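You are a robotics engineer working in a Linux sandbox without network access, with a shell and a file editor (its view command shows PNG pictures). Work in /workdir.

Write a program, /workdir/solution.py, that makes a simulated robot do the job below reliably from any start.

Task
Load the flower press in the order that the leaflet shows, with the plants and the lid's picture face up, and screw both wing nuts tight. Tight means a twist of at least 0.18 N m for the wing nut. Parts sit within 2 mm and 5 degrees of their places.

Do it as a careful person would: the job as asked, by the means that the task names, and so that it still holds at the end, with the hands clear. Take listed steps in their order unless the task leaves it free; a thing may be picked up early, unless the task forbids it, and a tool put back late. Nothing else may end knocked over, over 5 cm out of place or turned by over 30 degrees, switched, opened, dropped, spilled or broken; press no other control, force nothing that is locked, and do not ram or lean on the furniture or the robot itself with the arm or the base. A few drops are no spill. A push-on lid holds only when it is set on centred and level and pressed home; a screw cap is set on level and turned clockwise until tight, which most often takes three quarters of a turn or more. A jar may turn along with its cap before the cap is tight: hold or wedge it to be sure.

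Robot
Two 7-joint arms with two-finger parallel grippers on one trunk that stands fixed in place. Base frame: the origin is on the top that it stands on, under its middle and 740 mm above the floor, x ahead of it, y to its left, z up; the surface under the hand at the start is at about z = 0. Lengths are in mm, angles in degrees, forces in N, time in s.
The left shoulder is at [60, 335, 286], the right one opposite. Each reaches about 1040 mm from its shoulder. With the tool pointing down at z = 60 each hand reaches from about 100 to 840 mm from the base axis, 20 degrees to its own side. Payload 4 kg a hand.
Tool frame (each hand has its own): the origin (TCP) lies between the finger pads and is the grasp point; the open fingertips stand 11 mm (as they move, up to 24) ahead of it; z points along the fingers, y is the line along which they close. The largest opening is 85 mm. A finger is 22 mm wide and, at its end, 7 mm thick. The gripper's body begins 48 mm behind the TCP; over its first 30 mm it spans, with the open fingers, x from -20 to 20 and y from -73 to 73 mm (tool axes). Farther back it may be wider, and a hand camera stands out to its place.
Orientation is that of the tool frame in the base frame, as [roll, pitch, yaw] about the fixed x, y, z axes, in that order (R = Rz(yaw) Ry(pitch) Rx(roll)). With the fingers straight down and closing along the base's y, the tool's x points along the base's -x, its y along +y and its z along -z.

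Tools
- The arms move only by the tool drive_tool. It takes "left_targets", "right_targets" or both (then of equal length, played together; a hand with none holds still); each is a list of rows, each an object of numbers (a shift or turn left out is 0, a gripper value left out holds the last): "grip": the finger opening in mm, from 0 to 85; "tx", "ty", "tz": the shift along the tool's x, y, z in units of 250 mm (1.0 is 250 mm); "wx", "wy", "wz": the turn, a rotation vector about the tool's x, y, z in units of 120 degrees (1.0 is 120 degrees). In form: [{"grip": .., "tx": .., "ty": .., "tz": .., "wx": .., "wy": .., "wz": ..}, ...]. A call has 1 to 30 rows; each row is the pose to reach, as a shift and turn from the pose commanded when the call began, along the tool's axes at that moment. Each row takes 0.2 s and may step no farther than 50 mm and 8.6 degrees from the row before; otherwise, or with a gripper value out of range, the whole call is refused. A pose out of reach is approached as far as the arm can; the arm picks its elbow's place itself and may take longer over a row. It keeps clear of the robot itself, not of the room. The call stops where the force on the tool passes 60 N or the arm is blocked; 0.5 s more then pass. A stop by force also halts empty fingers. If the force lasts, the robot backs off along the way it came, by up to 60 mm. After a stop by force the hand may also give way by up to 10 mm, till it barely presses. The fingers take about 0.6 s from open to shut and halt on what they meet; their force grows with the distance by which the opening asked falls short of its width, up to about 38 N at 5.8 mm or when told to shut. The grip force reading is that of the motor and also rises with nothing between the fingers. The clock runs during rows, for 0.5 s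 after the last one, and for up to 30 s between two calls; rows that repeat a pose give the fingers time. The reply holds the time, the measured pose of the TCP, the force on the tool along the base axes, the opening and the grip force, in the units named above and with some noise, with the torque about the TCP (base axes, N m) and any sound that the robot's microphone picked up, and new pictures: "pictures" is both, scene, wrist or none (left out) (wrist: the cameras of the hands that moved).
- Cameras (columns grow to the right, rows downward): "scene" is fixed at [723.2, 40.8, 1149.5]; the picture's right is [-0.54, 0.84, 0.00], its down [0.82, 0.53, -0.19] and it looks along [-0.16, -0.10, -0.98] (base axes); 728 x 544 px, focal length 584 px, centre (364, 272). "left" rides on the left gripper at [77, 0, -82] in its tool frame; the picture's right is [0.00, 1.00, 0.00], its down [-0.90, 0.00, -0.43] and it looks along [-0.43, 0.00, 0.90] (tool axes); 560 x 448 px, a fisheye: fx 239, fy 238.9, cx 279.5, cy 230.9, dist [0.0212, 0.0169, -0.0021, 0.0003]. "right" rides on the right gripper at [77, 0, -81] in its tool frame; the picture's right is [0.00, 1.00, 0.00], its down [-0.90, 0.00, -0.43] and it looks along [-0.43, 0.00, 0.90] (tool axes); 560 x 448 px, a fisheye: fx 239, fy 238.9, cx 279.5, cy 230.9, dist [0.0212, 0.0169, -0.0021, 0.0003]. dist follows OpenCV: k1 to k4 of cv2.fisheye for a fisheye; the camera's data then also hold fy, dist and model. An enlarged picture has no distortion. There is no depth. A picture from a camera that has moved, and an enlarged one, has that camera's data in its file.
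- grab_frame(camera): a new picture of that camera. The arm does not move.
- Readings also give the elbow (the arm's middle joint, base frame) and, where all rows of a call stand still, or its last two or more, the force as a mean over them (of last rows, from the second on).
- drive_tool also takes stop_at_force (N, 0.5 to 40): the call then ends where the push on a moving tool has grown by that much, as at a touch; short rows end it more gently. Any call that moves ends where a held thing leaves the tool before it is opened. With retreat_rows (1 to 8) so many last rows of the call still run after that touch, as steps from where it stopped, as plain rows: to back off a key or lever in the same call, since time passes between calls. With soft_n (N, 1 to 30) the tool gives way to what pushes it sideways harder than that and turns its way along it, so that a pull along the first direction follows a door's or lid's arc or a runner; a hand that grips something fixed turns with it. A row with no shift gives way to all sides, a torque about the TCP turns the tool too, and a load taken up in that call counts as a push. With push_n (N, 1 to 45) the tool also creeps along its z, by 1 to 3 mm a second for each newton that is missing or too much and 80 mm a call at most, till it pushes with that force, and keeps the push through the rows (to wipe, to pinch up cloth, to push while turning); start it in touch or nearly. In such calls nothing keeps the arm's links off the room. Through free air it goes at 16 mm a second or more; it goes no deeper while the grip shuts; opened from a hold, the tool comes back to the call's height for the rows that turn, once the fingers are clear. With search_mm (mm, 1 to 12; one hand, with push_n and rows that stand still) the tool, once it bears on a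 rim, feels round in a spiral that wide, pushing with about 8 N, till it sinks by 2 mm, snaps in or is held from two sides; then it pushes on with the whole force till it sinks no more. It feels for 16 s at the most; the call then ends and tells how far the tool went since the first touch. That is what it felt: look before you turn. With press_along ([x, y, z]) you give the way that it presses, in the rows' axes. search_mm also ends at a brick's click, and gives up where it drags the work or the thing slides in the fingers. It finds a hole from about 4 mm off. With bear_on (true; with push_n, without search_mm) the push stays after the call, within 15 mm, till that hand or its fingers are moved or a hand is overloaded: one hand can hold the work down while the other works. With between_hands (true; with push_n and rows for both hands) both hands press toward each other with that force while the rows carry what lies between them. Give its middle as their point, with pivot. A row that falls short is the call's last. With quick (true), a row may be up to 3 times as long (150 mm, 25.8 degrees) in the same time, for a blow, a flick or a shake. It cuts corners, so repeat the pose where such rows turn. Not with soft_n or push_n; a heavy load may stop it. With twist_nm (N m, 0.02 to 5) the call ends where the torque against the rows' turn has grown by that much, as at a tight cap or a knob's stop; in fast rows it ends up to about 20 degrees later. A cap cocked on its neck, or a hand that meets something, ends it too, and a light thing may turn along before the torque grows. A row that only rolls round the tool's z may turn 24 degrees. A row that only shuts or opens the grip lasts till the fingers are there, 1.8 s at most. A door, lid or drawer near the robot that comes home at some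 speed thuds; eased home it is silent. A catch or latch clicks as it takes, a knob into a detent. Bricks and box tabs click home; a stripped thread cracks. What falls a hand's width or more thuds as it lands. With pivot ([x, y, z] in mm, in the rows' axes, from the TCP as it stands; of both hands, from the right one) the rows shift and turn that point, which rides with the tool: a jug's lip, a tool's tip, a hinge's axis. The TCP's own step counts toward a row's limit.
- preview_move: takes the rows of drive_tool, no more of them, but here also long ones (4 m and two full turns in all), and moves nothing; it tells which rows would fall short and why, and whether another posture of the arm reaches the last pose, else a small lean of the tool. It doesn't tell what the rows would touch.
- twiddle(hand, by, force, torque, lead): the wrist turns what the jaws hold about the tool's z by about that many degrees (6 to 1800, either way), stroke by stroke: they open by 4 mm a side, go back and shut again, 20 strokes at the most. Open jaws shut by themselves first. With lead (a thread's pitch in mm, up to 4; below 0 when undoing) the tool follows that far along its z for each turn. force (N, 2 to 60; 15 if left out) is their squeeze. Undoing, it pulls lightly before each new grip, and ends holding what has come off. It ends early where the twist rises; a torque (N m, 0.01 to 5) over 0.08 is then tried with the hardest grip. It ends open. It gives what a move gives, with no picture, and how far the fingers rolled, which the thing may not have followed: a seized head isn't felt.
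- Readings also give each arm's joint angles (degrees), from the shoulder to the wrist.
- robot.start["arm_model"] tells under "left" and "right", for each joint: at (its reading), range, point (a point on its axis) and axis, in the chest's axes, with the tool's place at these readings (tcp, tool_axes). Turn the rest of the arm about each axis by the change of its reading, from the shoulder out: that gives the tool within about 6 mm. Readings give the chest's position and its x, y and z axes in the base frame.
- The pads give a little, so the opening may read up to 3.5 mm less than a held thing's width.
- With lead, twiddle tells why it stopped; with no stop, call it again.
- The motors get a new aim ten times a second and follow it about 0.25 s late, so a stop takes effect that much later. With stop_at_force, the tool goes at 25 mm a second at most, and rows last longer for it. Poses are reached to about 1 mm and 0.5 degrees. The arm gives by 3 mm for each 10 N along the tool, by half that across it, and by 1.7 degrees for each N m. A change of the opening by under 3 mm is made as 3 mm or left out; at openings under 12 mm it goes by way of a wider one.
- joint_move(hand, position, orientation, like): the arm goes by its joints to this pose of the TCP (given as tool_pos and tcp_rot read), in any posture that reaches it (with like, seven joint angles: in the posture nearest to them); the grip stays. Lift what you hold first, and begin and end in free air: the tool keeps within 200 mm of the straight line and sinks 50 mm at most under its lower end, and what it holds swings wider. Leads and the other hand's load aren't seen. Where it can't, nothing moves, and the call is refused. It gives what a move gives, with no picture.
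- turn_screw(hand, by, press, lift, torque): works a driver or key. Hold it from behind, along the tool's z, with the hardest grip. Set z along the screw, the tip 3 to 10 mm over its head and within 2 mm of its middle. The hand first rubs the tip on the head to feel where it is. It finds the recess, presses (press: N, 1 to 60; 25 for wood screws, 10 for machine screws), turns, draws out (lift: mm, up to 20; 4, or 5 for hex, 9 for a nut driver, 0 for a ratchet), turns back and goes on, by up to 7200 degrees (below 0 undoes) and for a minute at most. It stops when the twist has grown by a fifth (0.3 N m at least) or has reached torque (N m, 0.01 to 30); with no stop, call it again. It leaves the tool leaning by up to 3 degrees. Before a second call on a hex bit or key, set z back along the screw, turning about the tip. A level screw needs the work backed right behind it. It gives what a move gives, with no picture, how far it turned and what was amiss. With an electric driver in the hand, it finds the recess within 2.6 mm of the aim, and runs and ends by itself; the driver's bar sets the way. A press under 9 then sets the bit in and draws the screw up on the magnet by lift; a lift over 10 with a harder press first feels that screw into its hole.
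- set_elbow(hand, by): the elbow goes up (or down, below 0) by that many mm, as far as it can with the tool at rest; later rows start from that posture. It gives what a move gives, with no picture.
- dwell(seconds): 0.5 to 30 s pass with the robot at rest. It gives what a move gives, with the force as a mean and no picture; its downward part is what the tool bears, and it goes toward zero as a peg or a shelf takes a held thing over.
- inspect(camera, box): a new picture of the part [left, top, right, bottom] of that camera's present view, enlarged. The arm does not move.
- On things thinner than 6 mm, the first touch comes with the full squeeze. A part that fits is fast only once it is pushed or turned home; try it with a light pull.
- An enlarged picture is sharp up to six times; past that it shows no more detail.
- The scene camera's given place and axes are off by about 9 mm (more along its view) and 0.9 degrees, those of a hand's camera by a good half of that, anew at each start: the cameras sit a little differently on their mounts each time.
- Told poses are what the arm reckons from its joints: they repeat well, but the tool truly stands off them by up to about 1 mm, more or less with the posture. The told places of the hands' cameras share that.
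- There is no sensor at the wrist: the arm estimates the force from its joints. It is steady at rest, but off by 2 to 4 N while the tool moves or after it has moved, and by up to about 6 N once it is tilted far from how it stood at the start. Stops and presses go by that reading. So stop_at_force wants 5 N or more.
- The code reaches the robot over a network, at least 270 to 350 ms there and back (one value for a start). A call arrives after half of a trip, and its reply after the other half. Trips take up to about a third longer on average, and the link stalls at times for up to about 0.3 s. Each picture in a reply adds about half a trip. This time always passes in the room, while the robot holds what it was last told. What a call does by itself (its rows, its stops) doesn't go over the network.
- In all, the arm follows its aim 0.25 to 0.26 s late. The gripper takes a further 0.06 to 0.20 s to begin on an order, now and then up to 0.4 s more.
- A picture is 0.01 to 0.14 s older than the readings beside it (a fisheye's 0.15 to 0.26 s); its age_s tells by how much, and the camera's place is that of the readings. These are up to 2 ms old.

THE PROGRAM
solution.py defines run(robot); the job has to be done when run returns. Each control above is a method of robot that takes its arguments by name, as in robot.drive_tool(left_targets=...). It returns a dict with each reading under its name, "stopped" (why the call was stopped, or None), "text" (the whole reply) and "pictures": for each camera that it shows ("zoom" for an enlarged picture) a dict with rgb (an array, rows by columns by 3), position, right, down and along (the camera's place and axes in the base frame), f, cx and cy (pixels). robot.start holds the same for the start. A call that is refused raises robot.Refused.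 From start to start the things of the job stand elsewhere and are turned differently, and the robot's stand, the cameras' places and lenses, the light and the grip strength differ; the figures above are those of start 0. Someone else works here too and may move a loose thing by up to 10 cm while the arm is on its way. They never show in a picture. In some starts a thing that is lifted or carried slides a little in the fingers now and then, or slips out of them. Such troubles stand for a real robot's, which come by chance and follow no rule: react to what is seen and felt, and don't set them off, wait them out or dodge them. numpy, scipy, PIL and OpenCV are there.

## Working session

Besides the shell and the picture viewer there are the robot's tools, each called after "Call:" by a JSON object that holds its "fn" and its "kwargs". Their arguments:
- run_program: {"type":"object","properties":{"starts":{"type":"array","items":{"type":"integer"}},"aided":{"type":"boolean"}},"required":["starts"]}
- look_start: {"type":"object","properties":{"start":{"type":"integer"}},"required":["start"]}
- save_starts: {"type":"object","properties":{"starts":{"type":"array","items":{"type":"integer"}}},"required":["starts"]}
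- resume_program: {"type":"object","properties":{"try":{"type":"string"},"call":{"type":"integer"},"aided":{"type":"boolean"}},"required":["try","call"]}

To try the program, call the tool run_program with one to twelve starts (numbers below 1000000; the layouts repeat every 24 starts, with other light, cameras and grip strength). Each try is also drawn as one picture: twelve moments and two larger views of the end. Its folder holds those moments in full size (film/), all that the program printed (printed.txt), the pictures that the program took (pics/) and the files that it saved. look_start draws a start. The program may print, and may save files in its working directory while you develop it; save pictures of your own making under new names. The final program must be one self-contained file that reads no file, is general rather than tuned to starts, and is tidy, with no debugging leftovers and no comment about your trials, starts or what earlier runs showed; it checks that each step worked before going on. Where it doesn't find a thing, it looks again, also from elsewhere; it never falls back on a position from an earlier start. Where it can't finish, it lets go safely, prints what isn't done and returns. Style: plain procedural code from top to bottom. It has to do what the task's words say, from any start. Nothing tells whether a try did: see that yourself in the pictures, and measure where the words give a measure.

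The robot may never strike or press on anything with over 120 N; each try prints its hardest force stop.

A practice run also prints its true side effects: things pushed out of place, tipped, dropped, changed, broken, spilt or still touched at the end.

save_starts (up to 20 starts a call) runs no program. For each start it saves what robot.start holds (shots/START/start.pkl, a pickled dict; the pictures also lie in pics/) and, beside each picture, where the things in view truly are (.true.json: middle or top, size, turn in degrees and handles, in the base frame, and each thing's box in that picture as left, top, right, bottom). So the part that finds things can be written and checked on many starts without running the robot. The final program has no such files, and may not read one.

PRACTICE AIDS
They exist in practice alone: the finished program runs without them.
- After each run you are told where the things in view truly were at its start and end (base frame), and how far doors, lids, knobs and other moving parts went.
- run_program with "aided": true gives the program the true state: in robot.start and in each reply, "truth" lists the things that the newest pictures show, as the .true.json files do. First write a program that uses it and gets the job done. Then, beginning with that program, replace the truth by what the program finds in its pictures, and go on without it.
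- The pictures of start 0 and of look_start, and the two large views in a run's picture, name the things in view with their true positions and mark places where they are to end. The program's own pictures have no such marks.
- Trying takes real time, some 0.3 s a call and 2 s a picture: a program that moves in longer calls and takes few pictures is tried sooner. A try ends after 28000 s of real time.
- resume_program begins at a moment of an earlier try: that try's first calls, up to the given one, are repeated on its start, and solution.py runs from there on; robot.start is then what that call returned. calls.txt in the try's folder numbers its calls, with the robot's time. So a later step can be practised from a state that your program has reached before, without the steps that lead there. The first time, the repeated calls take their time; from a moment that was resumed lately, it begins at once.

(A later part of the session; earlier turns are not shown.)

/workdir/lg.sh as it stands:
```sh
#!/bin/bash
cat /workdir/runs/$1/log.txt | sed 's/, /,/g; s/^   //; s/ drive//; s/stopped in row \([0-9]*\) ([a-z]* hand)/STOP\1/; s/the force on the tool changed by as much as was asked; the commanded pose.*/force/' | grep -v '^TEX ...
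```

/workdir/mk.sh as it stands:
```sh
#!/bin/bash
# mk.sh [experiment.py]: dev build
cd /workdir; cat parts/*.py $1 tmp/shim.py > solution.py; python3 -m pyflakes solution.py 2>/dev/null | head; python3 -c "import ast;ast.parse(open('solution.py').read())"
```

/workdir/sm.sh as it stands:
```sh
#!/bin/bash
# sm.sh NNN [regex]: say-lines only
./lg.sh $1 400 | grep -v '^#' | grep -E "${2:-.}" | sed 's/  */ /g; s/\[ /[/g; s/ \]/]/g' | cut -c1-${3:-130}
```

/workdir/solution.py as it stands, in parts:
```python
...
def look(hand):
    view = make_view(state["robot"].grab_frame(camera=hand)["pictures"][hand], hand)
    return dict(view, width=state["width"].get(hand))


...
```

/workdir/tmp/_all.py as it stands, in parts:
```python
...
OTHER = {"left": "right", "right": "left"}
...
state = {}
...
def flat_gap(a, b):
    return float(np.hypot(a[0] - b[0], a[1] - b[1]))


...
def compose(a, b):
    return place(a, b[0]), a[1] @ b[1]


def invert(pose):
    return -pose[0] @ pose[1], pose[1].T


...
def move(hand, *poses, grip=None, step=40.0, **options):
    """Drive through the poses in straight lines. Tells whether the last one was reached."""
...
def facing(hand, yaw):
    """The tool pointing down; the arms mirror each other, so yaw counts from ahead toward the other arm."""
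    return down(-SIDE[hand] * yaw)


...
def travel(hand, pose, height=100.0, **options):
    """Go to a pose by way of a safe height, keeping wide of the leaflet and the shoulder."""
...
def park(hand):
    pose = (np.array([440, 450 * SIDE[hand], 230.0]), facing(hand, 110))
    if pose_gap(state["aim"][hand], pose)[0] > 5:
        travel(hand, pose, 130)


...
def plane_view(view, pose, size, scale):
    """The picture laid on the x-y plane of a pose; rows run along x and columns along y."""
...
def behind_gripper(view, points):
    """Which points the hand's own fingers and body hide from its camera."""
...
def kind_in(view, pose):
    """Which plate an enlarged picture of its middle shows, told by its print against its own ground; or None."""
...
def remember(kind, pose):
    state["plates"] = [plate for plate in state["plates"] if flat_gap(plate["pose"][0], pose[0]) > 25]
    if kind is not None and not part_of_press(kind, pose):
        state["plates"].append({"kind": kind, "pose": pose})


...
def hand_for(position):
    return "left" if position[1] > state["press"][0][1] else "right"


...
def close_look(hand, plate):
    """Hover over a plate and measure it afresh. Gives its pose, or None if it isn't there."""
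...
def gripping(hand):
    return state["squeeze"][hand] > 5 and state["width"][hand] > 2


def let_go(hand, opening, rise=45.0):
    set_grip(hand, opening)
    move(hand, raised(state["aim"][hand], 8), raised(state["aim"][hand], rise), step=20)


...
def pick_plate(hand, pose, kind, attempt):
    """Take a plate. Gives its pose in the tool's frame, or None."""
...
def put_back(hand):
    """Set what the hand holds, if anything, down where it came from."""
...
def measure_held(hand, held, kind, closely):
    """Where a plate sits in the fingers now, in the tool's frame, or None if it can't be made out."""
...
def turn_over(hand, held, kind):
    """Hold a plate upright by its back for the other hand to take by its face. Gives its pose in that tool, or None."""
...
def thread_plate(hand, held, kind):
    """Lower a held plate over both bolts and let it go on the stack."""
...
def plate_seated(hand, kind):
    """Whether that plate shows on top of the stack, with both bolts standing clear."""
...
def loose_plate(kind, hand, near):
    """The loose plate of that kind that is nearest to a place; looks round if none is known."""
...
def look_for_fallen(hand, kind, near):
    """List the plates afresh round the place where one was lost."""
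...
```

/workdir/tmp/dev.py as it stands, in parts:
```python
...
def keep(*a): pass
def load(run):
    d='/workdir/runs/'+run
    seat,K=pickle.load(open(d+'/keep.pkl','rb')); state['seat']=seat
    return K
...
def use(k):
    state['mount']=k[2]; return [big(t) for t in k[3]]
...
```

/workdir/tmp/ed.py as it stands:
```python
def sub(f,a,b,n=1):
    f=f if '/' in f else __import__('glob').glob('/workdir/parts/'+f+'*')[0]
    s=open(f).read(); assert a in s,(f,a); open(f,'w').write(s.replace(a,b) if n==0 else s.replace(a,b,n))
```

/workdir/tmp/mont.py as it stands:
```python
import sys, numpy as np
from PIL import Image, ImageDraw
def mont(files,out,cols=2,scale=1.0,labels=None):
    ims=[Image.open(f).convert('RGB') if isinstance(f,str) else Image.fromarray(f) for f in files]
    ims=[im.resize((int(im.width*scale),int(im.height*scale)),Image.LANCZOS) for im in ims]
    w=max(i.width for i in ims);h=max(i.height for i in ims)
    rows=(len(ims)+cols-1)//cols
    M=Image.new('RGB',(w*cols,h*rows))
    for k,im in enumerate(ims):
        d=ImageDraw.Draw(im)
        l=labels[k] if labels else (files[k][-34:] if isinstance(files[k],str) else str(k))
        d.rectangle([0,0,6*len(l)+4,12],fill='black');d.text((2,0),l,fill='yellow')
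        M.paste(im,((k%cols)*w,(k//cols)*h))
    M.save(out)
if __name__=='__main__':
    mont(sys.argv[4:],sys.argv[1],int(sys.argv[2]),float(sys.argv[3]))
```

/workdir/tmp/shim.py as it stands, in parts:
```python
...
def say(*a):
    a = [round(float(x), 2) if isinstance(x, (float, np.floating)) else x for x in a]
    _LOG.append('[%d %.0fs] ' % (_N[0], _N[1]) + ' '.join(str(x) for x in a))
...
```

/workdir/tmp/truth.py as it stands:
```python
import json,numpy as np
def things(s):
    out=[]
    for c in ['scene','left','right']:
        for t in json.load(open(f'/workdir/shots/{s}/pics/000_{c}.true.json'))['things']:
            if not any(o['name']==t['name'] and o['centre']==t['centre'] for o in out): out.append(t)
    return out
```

View /workdir/tmp/m.png

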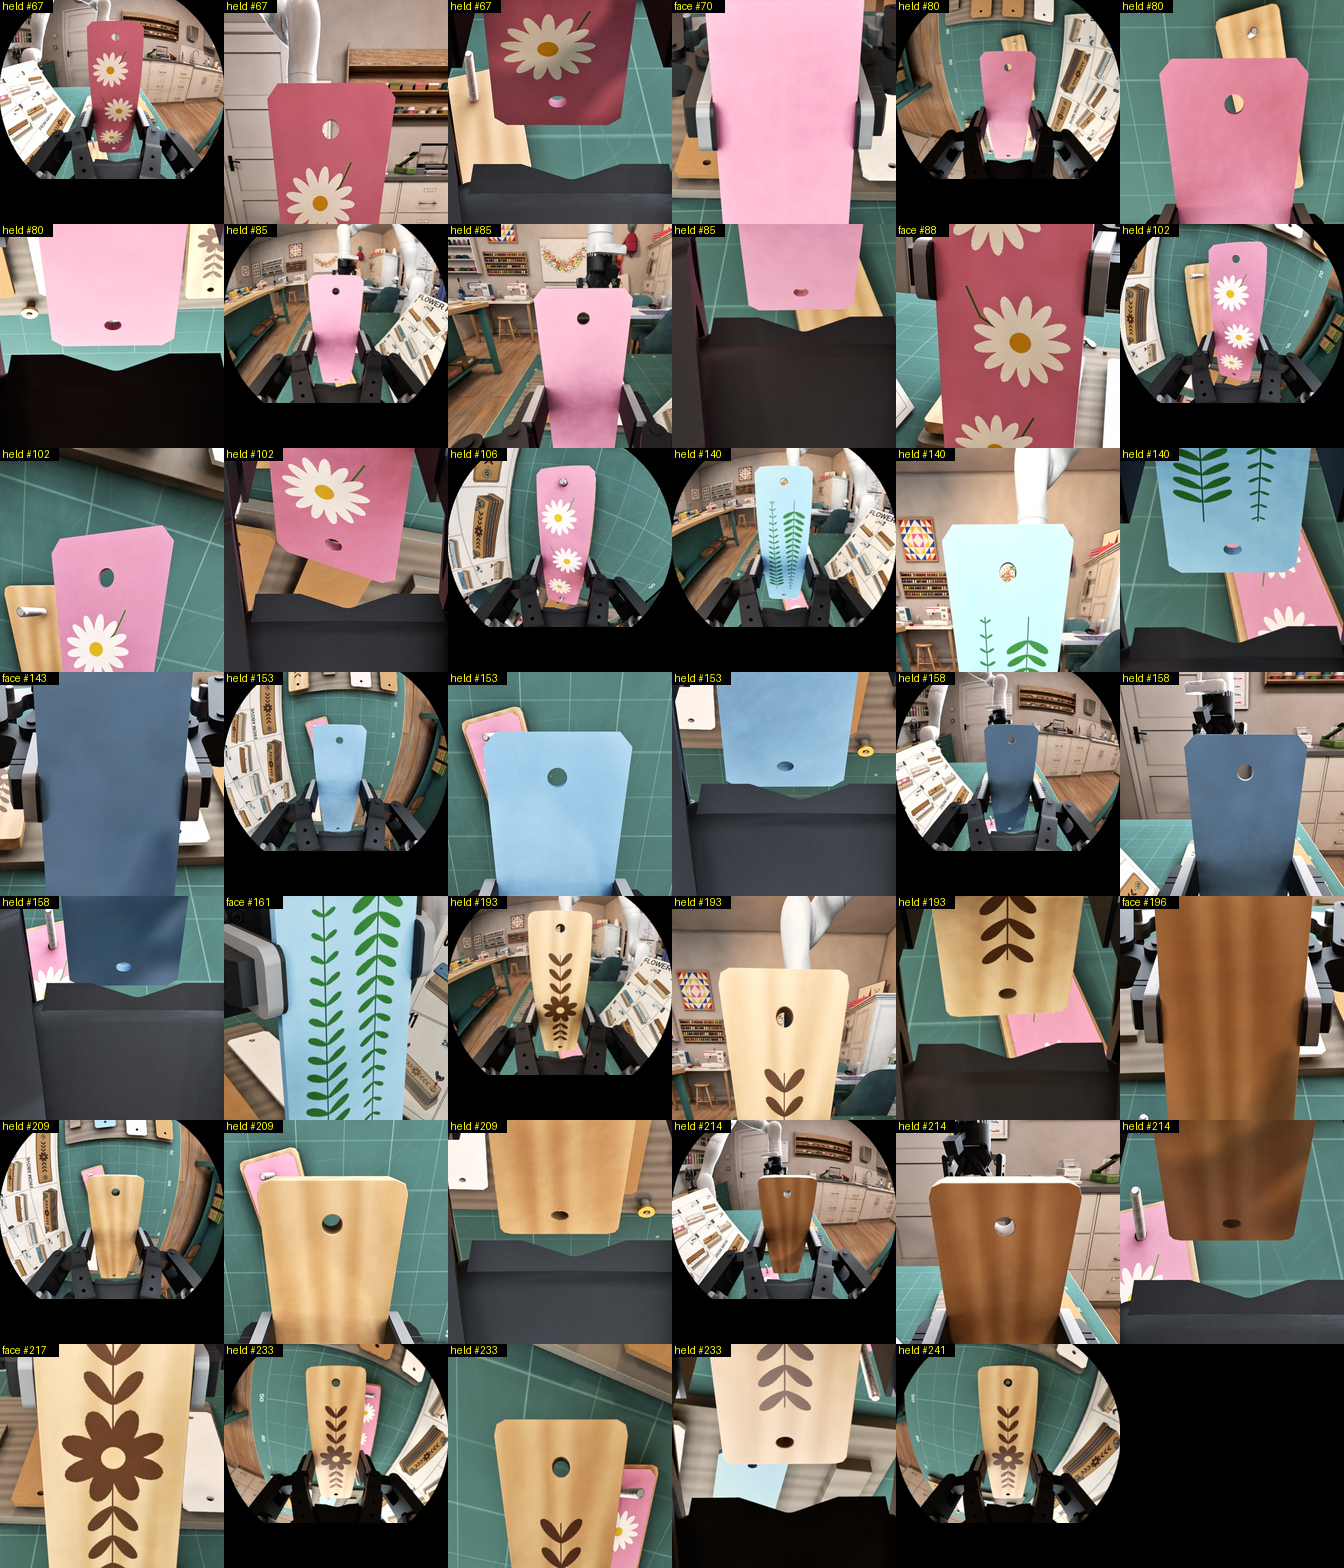

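```bash
cd /workdir && cat > tmp/p2.py <<'E'
import sys; sys.path.insert(0,'/workdir/tmp')
from ed import sub
sub('70','''    move(hand, compose(back, invert(held)), step=20)
    held = measure_held(hand, held, kind, True) if gripping(hand) else None
    if held is None:
        return None
''','''    held = measure_held(hand, held, kind, True) if gripping(hand) else None
    if held is None or not move(hand, compose(back, invert(held)), step=20):
        return None
''')
sub('70',''' or state.get("any face"):''',':')
sub('10','''BASE = (204''','''BACKS = {"daisy": ("plain pink",), "fern": ("blotter",), "lid": ("card", "blotter")}
BASE = (204''')
sub('50','''    if np.mean(green * green < 0.85 * red * blue) > 0.25:
        return "daisy"
''','''    pink = np.mean(green * green < 0.85 * red * blue)
    if pink > 0.25:
        return "daisy" if pink < 0.95 else "plain pink"
''')
sub('70','''def close_look(hand, plate):
    """Hover over a plate and measure it afresh. Gives its pose, or None if it isn't there."""
    kind, pose = plate["kind"], plate["pose"]
''','''def close_look(hand, plate, kind):
    """Hover over a plate and measure it afresh. Gives its pose, or None if it isn't there."""
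    pose, looks = plate["pose"], (kind,) if plate["kind"] == kind else BACKS[kind]
''')
sub('70','if what == kind and not part_of_press','if what in looks and not part_of_press')
sub('70','''        pose = found
        remember(kind, pose)''','''        pose = found
        remember(plate["kind"], pose)''')
sub('70','''def loose_plate(kind, hand, near):
    """The loose plate of that kind that is nearest to a place; looks round if none is known."""''','''def loose_plate(kind, hand, near, attempt):
    """The loose plate of that kind that is nearest to a place; if a look round shows none, one that may be its back."""''')
sub('70','''            return min(plates, key=lambda plate: flat_gap(plate["pose"][0], near))
    return None
''','''            return min(plates, key=lambda plate: flat_gap(plate["pose"][0], near))
    plates = [plate for plate in state["plates"] if plate["kind"] in BACKS.get(kind, ())]
    return sorted(plates, key=lambda plate: plate["pose"][0][0])[attempt % len(plates)] if plates else None
''')
sub('70','loose_plate(kind, state["busy"], near)','loose_plate(kind, state["busy"], near, attempt)')
sub('70','close_look(hand, plate)\n','close_look(hand, plate, kind)\n')
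sub('70','''            if thread_plate(hand, held, kind) and plate_seated(hand, kind):
''','''            if plate["kind"] != kind:
                held = turn_over(hand, held, kind)
                hand = hand if held is None else OTHER[hand]
            if held is not None and thread_plate(hand, held, kind) and plate_seated(hand, kind):
''')
E
python3 tmp/p2.py; cat > tmp/e9.py <<'E'

_add_plate, _kind_in = add_plate, kind_in
def add_plate(kind):
    if kind in BACKS:
        plate = loose_plate(kind, "right", state["press"][0], 0)
        hand = hand_for(plate["pose"][0]); park(OTHER[hand])
        pose = close_look(hand, plate, kind)
        held = pose and pick_plate(hand, pose, kind, 0)
        if held is not None:
            globals()["kind_in"] = lambda *a: kind
            held = turn_over(hand, held, kind)
            globals()["kind_in"] = _kind_in
            say("passed", held and held[0])
            if held is not None:
                other = OTHER[hand]
                goal = (np.array([610, state["press"][0][1] * 0.5, 40.0]), facing(other, 90))
                travel(other, goal, 110); let_go(other, 70, 80); state["busy"] = other
                look_for_fallen(other, kind, goal[0])
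            else:
                put_back(hand)
    return _add_plate(kind)
def add_washer(hand):
    return False
E
./mk.sh tmp/e9.py
```

```text
(no output)
```

Call:
{"fn": "run_program", "kwargs": {"starts": [16,7,3]}}

```text
start 16: the program ran to its end; ended at 1738 s after 999 calls; force stops 0; side effects: none; picture: runs/028_start16/film.png
truly, at the start (base frame, mm): flower press base middle [454.0, -12.0, 30.0], turned 104.0 degrees; corrugated card middle [472.0, -262.0, 20.0], turned 88.0 degrees; daisy sheet middle [636.0, -269.0, 20.0], turned 88.0 degrees; blotter middle [390.0, -259.0, 20.0], turned 88.0 degrees; corrugated card middle [631.0, 280.0, 20.0], turned 92.0 degrees; fern sheet middle [467.0, 273.0, 20.0], turned 92.0 degrees; blotter middle [549.0, 276.0, 20.0], turned 92.0 degrees; corrugated card middle [554.0, -266.0, 20.0], turned 88.0 degrees; press lid middle [385.0, 269.0, 24.0], turned 92.0 degrees; brass washer middle [593.0, -400.0, 20.0], turned 88.0 degrees; brass washer middle [587.0, 411.0, 20.0], turned 92.0 degrees; wing nut middle [480.0, -413.0, 16.0], turned 33.0 degrees; wing nut middle [482.0, 423.0, 15.0], turned 26.0 degrees; daisy sheet board middle [512.0, -291.0, 11.0], turned 88.0 degrees; flower press leaflet middle [227.0, 15.0, 133.0], turned 89.0 degrees; fern sheet board middle [507.0, 302.0, 11.0], turned 92.0 degrees
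truly, at the end (base frame, mm): flower press base middle [426.0, -19.0, 30.0], turned 105.0 degrees; corrugated card middle [426.0, -19.0, 16.0], turned 105.0 degrees; daisy sheet middle [426.0, -19.0, 19.0], turned 105.0 degrees; blotter middle [427.0, -18.0, 32.0], turned 105.0 degrees; corrugated card middle [426.0, -18.0, 26.0], turned 105.0 degrees; fern sheet middle [426.0, -19.0, 29.0], turned 105.0 degrees; blotter middle [426.0, -19.0, 22.0], turned 106.0 degrees; corrugated card middle [427.0, -18.0, 35.0], turned 105.0 degrees; press lid middle [426.0, -19.0, 43.0], turned 105.0 degrees; brass washer middle [593.0, -400.0, 20.0], turned 88.0 degrees; brass washer middle [587.0, 411.0, 20.0], turned 92.0 degrees; wing nut middle [478.0, -414.0, 15.0], turned 33.0 degrees; wing nut middle [482.0, 423.0, 15.0], turned 26.0 degrees; fern sheet board middle [507.0, 302.0, 11.0], turned 92.0 degrees; daisy sheet board middle [512.0, -291.0, 11.0], turned 88.0 degrees
Not done: left washer, right washer, left nut, right nut, last check of the left nut.

start 7: the program ran to its end; ended at 336 s after 199 calls; force stops 0; side effects: none; picture: runs/028_start7/film.png
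truly, at the start (base frame, mm): flower press base middle [442.0, 71.0, 30.0], turned 108.0 degrees; corrugated card middle [422.0, -234.0, 20.0], turned 88.0 degrees; daisy sheet middle [586.0, -240.0, 20.0], turned 88.0 degrees; blotter middle [340.0, -232.0, 20.0], turned 88.0 degrees; corrugated card middle [578.0, 313.0, 20.0], turned 90.0 degrees; fern sheet middle [414.0, 313.0, 20.0], turned 90.0 degrees; blotter middle [496.0, 313.0, 20.0], turned 90.0 degrees; corrugated card middle [504.0, -237.0, 20.0], turned 88.0 degrees; press lid middle [253.0, 366.0, 17.0], turned -19.0 degrees; brass washer middle [544.0, -372.0, 20.0], turned 88.0 degrees; brass washer middle [540.0, 446.0, 20.0], turned 90.0 degrees; wing nut middle [469.0, -369.0, 19.0], turned 178.0 degrees; wing nut middle [387.0, 458.0, 15.0], turned -147.0 degrees; fern sheet board middle [455.0, 340.0, 11.0], turned 90.0 degrees; flower press leaflet middle [170.0, 32.0, 133.0], turned 90.0 degrees; daisy sheet board middle [462.0, -263.0, 11.0], turned 88.0 degrees
truly, at the end (base frame, mm): 
Not done: daisy, blotter, card, fern, blotter, card, lid, left washer, right washer, left nut, right nut, last check of the left nut.

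start 3: the program ran to its end; ended at 1243 s after 734 calls; force stops 0; side effects: none; picture: runs/028_start3/film.png
truly, at the start (base frame, mm): flower press base middle [471.0, 32.0, 30.0], turned 87.0 degrees; corrugated card middle [414.0, -226.0, 20.0], turned 94.0 degrees; daisy sheet middle [578.0, -216.0, 20.0], turned 94.0 degrees; blotter middle [333.0, -231.0, 20.0], turned 94.0 degrees; corrugated card middle [578.0, 313.0, 20.0], turned 90.0 degrees; fern sheet middle [414.0, 313.0, 20.0], turned 90.0 degrees; blotter middle [496.0, 313.0, 20.0], turned 90.0 degrees; corrugated card middle [496.0, -221.0, 20.0], turned 94.0 degrees; press lid middle [251.0, 351.0, 17.0], turned 21.0 degrees; brass washer middle [548.0, -351.0, 20.0], turned 94.0 degrees; brass washer middle [540.0, 446.0, 20.0], turned 90.0 degrees; wing nut middle [467.0, -369.0, 15.0], turned -80.0 degrees; wing nut middle [402.0, 457.0, 15.0], turned 139.0 degrees; daisy sheet board middle [457.0, -250.0, 11.0], turned 94.0 degrees; fern sheet board middle [455.0, 340.0, 11.0], turned 90.0 degrees; flower press leaflet middle [165.0, 14.0, 133.0], turned 91.0 degrees
truly, at the end (base frame, mm): flower press base middle [471.0, 32.0, 30.0], turned 87.0 degrees; corrugated card middle [471.0, 31.0, 35.0], turned 87.0 degrees; blotter middle [471.0, 31.0, 32.0], turned 87.0 degrees; corrugated card middle [471.0, 32.0, 26.0], turned 87.0 degrees; fern sheet middle [471.0, 32.0, 29.0], turned 87.0 degrees; blotter middle [472.0, 32.0, 22.0], turned 87.0 degrees; corrugated card middle [471.0, 31.0, 16.0], turned 87.0 degrees; press lid middle [471.0, 31.0, 43.0], turned -93.0 degrees; brass washer middle [548.0, -351.0, 20.0], turned 94.0 degrees; brass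 washer middle [540.0, 446.0, 20.0], turned 90.0 degrees; wing nut middle [467.0, -369.0, 15.0], turned -80.0 degrees; wing nut middle [402.0, 457.0, 15.0], turned 139.0 degrees; fern sheet board middle [455.0, 340.0, 11.0], turned 90.0 degrees; daisy sheet board middle [457.0, -250.0, 11.0], turned 94.0 degrees
Not done: left washer, right washer, left nut, right nut, last check of the left nut.
```

```bash
cd /workdir && for s in 7 16 3; do echo == $s; ./sm.sh 028_start$s "face|passed|FAILED|MISSED|close|shifted|beside|seated|drag|Trace" 110 | awk '!(/close (card|blotter)/)' | head -70; done
```

```text
== 7
[106 156s] seated card card
[111 161s] close daisy [585.87 -239.77 20.8] 87.88 0.05 1.0
[128 189s] face daisy
[138 211s] passed [-24.18 -0. 13.64]
[152 238s] beside 1 0.0
[154 240s] beside -1 0.0
== 16
[81 121s] seated card card
[86 126s] close daisy [636.55 -268.3 20.97] 87.34 0.71 1.0
[100 150s] face daisy
[107 168s] passed [-25.07 -0. 13.54]
[122 195s] beside 1 0.0
[124 197s] beside -1 0.0
[170 295s] close daisy [610.36 19.72 2.8] 89.81 0.95 1.0
[177 307s] FAILED to thread daisy
[191 332s] beside 1 0.0
[193 334s] beside -1 0.05
[238 429s] close daisy [543.18 39.05 3.23] 90.26 0.11 1.0
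[252 453s] face daisy
[338 565s] seated daisy daisy
[371 608s] seated blotter blotter
[402 647s] seated card card
[407 652s] close fern [467.42 273.28 21.06] 92.2 0.28 1.0
[424 680s] face fern
[431 698s] passed [-24.52 0. 13.68]
[444 726s] beside 1 0.0
[446 728s] beside -1 0.0
[493 825s] close fern [390.65 -258.6 20.93] 87.3 1.43 1.0
[510 853s] face blotter
[514 866s] FAILED to thread fern
[530 896s] beside 1 0.0
[532 899s] beside -1 0.0
[578 998s] close fern [609.4 -29.26 3.17] 89.74 0.75 1.0
[589 1014s] FAILED to thread fern
[601 1035s] beside 1 0.0
[603 1038s] beside -1 1.0
[615 1065s] shifted [-29.1 -7.27 0.] [-28.3 -7.3 0.]
[670 1174s] close fern [391.26 -258.53 20.62] 87.35 1.1 1.0
[685 1199s] face blotter
[689 1212s] FAILED to thread fern
[708 1244s] beside 1 0.0
[710 1246s] beside -1 0.0
[755 1343s] close fern [533.26 -18.61 3.22] 108.93 0.72 1.0
[771 1368s] face fern
[798 1411s] seated fern fern
[831 1454s] seated blotter blotter
[862 1491s] seated card card
[868 1499s] close lid [385.84 270.05 29.46] 92.17 0.69 1.0
[884 1526s] face lid
[893 1547s] passed [-24.32 -0. 9.69]
[906 1573s] beside 1 0.0
[908 1575s] beside -1 0.0
[952 1663s] close lid [612.13 -30.57 11.48] 89.52 0.68 1.0
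[969 1690s] face lid
[996 1732s] seated lid lid
== 3
[76 113s] seated card card
[81 118s] close daisy [579.34 -215.94 20.9] 93.47 0.74 1.0
[95 141s] face daisy
[103 160s] passed [-23.42 -0. 13.06]
[116 185s] beside 1 0.0
[118 187s] beside -1 0.0
[169 284s] close daisy [609.85 40.11 3.22] 90.23 0.7 1.0
[184 310s] face daisy
[206 345s] seated daisy daisy
[238 386s] seated blotter blotter
[268 424s] seated card card
[273 428s] close fern [414.43 313.31 21.12] 90.05 0.54 1.0
[287 452s] face fern
[294 470s] passed [-23.86 0. 13.68]
[307 493s] beside 1 0.0
[309 495s] beside -1 0.0
[359 587s] close fern [333.81 -230.8 21.] 93.52 0.16 1.0
[374 612s] face blotter
[378 624s] FAILED to thread fern
[392 651s] beside 1 0.0
[394 653s] beside -1 0.0
[442 746s] close fern [610.3 -7.63 3.3] 89.85 0.84 0.93
[457 771s] face fern
[482 810s] seated fern fern
[512 850s] seated blotter blotter
[542 886s] seated card card
[549 898s] close lid [251.13 351.55 22.52] 20.85 5.82 1.0
[566 927s] face lid
[574 946s] passed [31.26 -0. 9.64]
[586 970s] beside 1 0.0
[588 972s] beside -1 0.0
[641 1080s] beside 1 0.0
[643 1082s] beside -1 0.0
[687 1168s] close lid [608.99 47.62 11.82] 90.04 0.45 1.0
[703 1194s] face lid
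[731 1237s] seated lid lid
```

View /workdir/runs/028_start7/film.png

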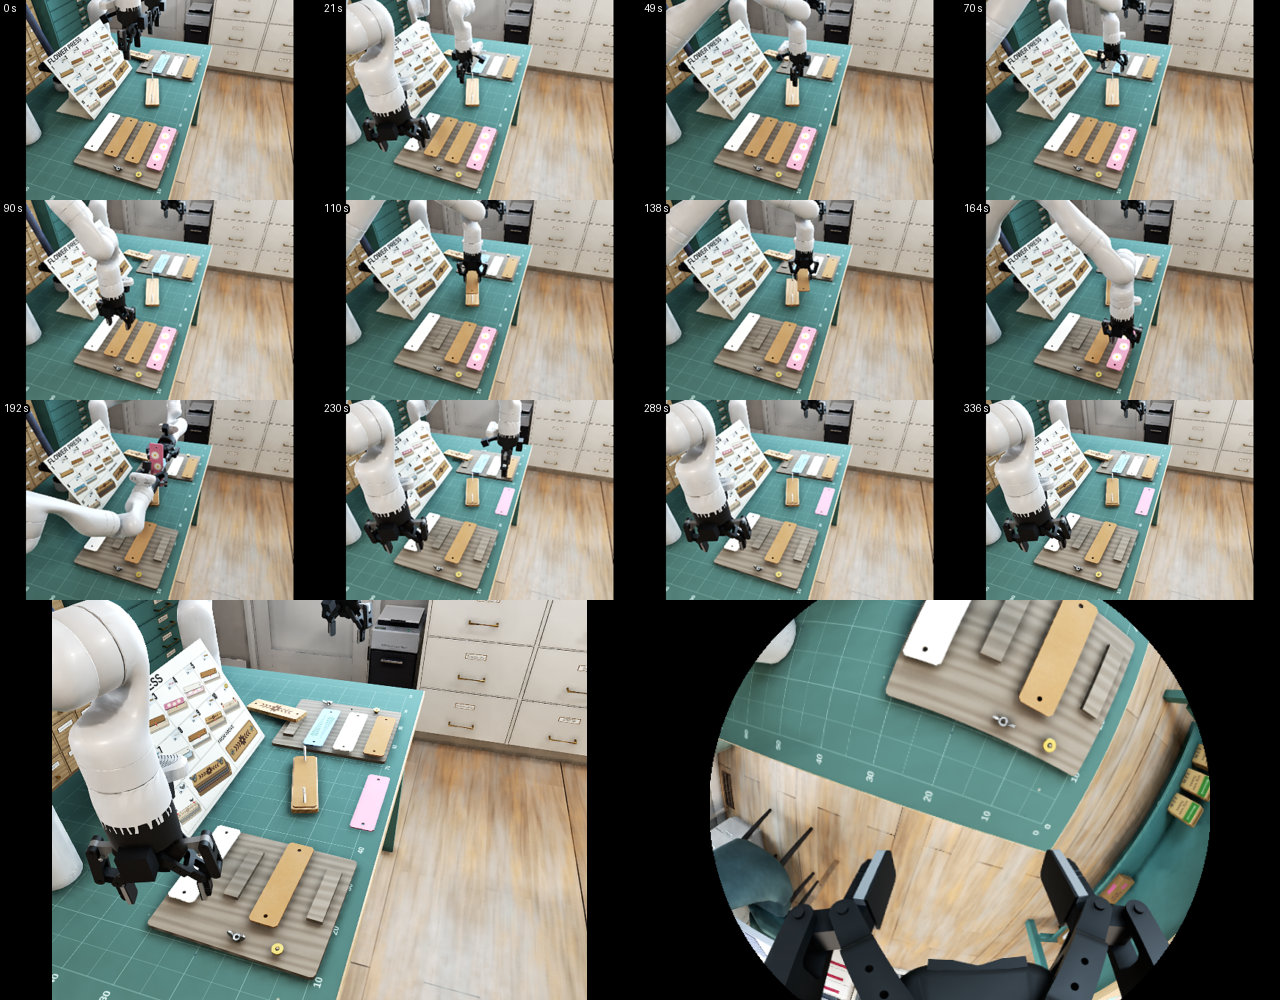

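```bash
cd /workdir && ./sm.sh 028_start7 "plate" 110 | tail -14; cat > tmp/k7.py <<'E'
from dev import *
for run in sys.argv[1:]:
    K=load(run)
    for k in K:
        if k[0]!='kind': continue
        v,pose,kind=use(k)
        if pose[0][2]>16 or pose[0][0]<520: continue
        rgb,seen,points=plane_view(v,pose,(70,42),2.0); seen&=~behind_gripper(v,points)
        c=rgb[seen]+5; r,g,b=c.T
        if len(c): print(run,k[1],kind,pose[0],round(np.mean(g*g<0.85*r*b),2),np.median(c,axis=0),np.percentile(g*g/(r*b),[5,50,95]))
E
cd tmp; python3 k7.py 028_start7 028_start16 028_start3 | head -30
```

```text
[49 81s] plate card [504.44 -237.4 24.3] 87.96 1.13
[50 81s] plate card [422.54 -233.89 23.07] 87.9 0.83
[51 81s] plate daisy [586.21 -240.38 23.57] 88.01 1.1
[52 81s] plate blotter [341.12 -231.02 22.25] 87.94 1.88
[146 222s] plate blotter [608.59 58.48 3.01] 89.64 1.05
[147 222s] plate card [440.46 74.07 16.02] 108.24 0.88
[148 222s] plate card [580.11 309.09 19.93] 89.8 4.02
[159 246s] plate blotter [496.11 312.67 20.82] 90.06 1.75
[160 246s] plate fern [413.7 313.34 20.77] 89.84 0.74
[166 258s] plate card [504.8 -237.47 23.73] 88.04 1.29
[167 258s] plate blotter [341.04 -231.2 21.53] 87.78 1.08
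[173 270s] plate lid [251.93 367.7 22.76] 160.69 6.17
028_start7 146 blotter [608.59  58.48   3.01] 0.0 [259.81 259.81 259.82] [0.99 1.   1.  ]
028_start16 115 plain pink [610.45  18.81   3.32] 1.0 [259.88 199.02 216.46] [0.69 0.7  0.72]
028_start16 116 card [ 554.67 -259.54   14.64] 0.0 [213.67 153.53  93.06] [1.16 1.18 1.2 ]
028_start16 170 plain pink [610.36  19.71   2.82] 1.0 [258.88 190.92 209.4 ] [0.66 0.67 0.7 ]
028_start16 182 plain pink [542.84  38.05   4.64] 1.0 [259.85 195.57 213.  ] [0.67 0.69 0.71]
028_start16 238 plain pink [543.19  39.04   3.21] 1.0 [259.75 192.7  211.38] [0.66 0.68 0.71]
028_start16 439 blotter [609.88 -29.25   3.5 ] 0.0 [200.29 237.85 259.64] [1.07 1.09 1.11]
028_start16 440 card [ 554.56 -259.79   14.43] 0.0 [218.52 157.15  98.41] [1.12 1.15 1.17]
028_start16 558 blotter [611.05 -29.97   5.73] 0.0 [184.91 215.7  237.72] [1.05 1.06 1.07]
028_start16 578 blotter [609.4  -29.26   3.14] 0.0 [195.16 234.88 259.34] [1.08 1.09 1.11]
028_start16 595 blotter [533.91 -18.69   4.37] 0.0 [189.31 223.96 248.31] [1.05 1.07 1.08]
028_start16 701 card [ 580.35 -258.66   -4.81] 0.0 [227.73 167.06 106.23] [1.13 1.15 1.18]
028_start16 704 blotter [537.03 -19.53   3.91] 0.0 [198.36 231.35 255.05] [1.05 1.06 1.07]
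028_start16 755 blotter [533.28 -18.61   3.24] 0.0 [199.52 240.94 259.63] [1.1  1.12 1.14]
028_start16 901 card [612.33 -30.67  12.27] 0.0 [255.78 216.83 165.21] [1.09 1.11 1.15]
028_start16 952 card [612.12 -30.58  11.5 ] 0.0 [244.4  203.94 148.74] [1.09 1.14 1.18]
028_start3 111 plain pink [610.67  40.45   3.4 ] 1.0 [259.56 219.7  239.01] [0.77 0.78 0.79]
028_start3 169 plain pink [609.86  40.1    3.22] 1.0 [245.25 191.47 208.97] [0.7  0.72 0.73]
028_start3 302 blotter [609.9   -7.15   4.14] 0.0 [175.89 215.34 235.47] [1.11 1.12 1.13]
028_start3 432 blotter [610.32  -7.58   4.82] 0.0 [176.76 215.79 235.53] [1.11 1.12 1.13]
028_start3 442 blotter [610.29  -7.63   3.33] 0.0 [175.   215.   235.78] [1.11 1.12 1.13]
028_start3 582 card [609.29  46.62  12.42] 0.0 [217.   197.38 155.33] [1.12 1.16 1.2 ]
028_start3 668 card [609.5   47.09  10.97] 0.0 [249.38 220.99 172.68] [1.1  1.13 1.17]
028_start3 687 card [608.99  47.63  11.81] 0.0 [259.12 232.05 181.94] [1.12 1.15 1.19]
```

```bash
cd /workdir/tmp && cat > k8.py <<'E'
from dev import *
import re,collections
C=collections.Counter()
for d in sorted(glob.glob('/workdir/runs/02[3-8]_*')):
    if not os.path.exists(d+'/keep.pkl'): continue
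    run=os.path.basename(d); K=load(run)
    closes=[(int(m[1]),m[2]) for m in re.finditer(r'^\[(\d+) \d+s\] close (\w+)',open(d+'/log.txt').read(),re.M)]
    for k in K:
        if k[0]!='between': continue
        want=[c for n,c in closes if n<=k[1]][-1]
        v,pose=use(k)
        got=kind_in(v,pose); C[want,got]+=1
        if got!=want: print(run,k[1],want,got)
print(C)
E
python3 k8.py
```

```text
023_start0 272 card lid
023_start2 256 card lid
023_start5 247 card lid
023_start6 180 card lid
024_start19 335 card lid
024_start19 347 card lid
024_start25 272 card lid
024_start7 432 card lid
024_start7 444 card lid
025_start20 102 card lid
025_start25 317 card lid
025_start6 500 card lid
025_start6 661 card lid
025_start7 313 blotter None
025_start7 657 card lid
026_start6 295 card lid
026_start7 638 lid None
028_start16 174 daisy plain pink
028_start16 242 daisy plain pink
028_start16 500 fern blotter
028_start16 582 fern blotter
028_start16 675 fern blotter
028_start16 761 fern blotter
028_start16 959 lid card
028_start3 174 daisy plain pink
028_start3 364 fern blotter
028_start3 447 fern blotter
028_start3 693 lid card
Counter({('card', 'card'): 145, ('blotter', 'blotter'): 121, ('daisy', 'daisy'): 54, ('fern', 'fern'): 53, ('lid', 'lid'): 41, ('card', 'lid'): 15, ('fern', 'blotter'): 6, ('daisy', 'plain pink'): 3, ('lid', 'card'): 2, ('blotter', None): 1, ('lid', None): 1})
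```

```bash
cd /workdir && cat > tmp/p3.py <<'E'
import sys; sys.path.insert(0,'/workdir/tmp')
from ed import sub
sub('10','"daisy": ("plain pink",)','"daisy": ("plain pink", "blotter")')
sub('70','else BACKS[kind]\n','else (kind, *BACKS[kind])\n')
sub('70','''    plates = [plate for plate in state["plates"] if plate["kind"] in BACKS.get(kind, ())]
    return sorted(plates, key=lambda plate: plate["pose"][0][0])[attempt % len(plates)] if plates else None
''','''    for back in BACKS.get(kind, ()):
        plates = [plate for plate in state["plates"] if plate["kind"] == back]
        if plates:
            return sorted(plates, key=lambda plate: -plate["pose"][0][0])[attempt % len(plates)]
    return None
''')
sub('70','''            if plate["kind"] != kind:
                held = turn''','''            if plate["kind"] != kind and kind_in(look(hand), compose(state["pose"][hand], held)) != kind:
                held = turn''')
E
python3 tmp/p3.py; ./mk.sh; cp solution.py tmp/sol_029.py
```

```text
(no output)
```

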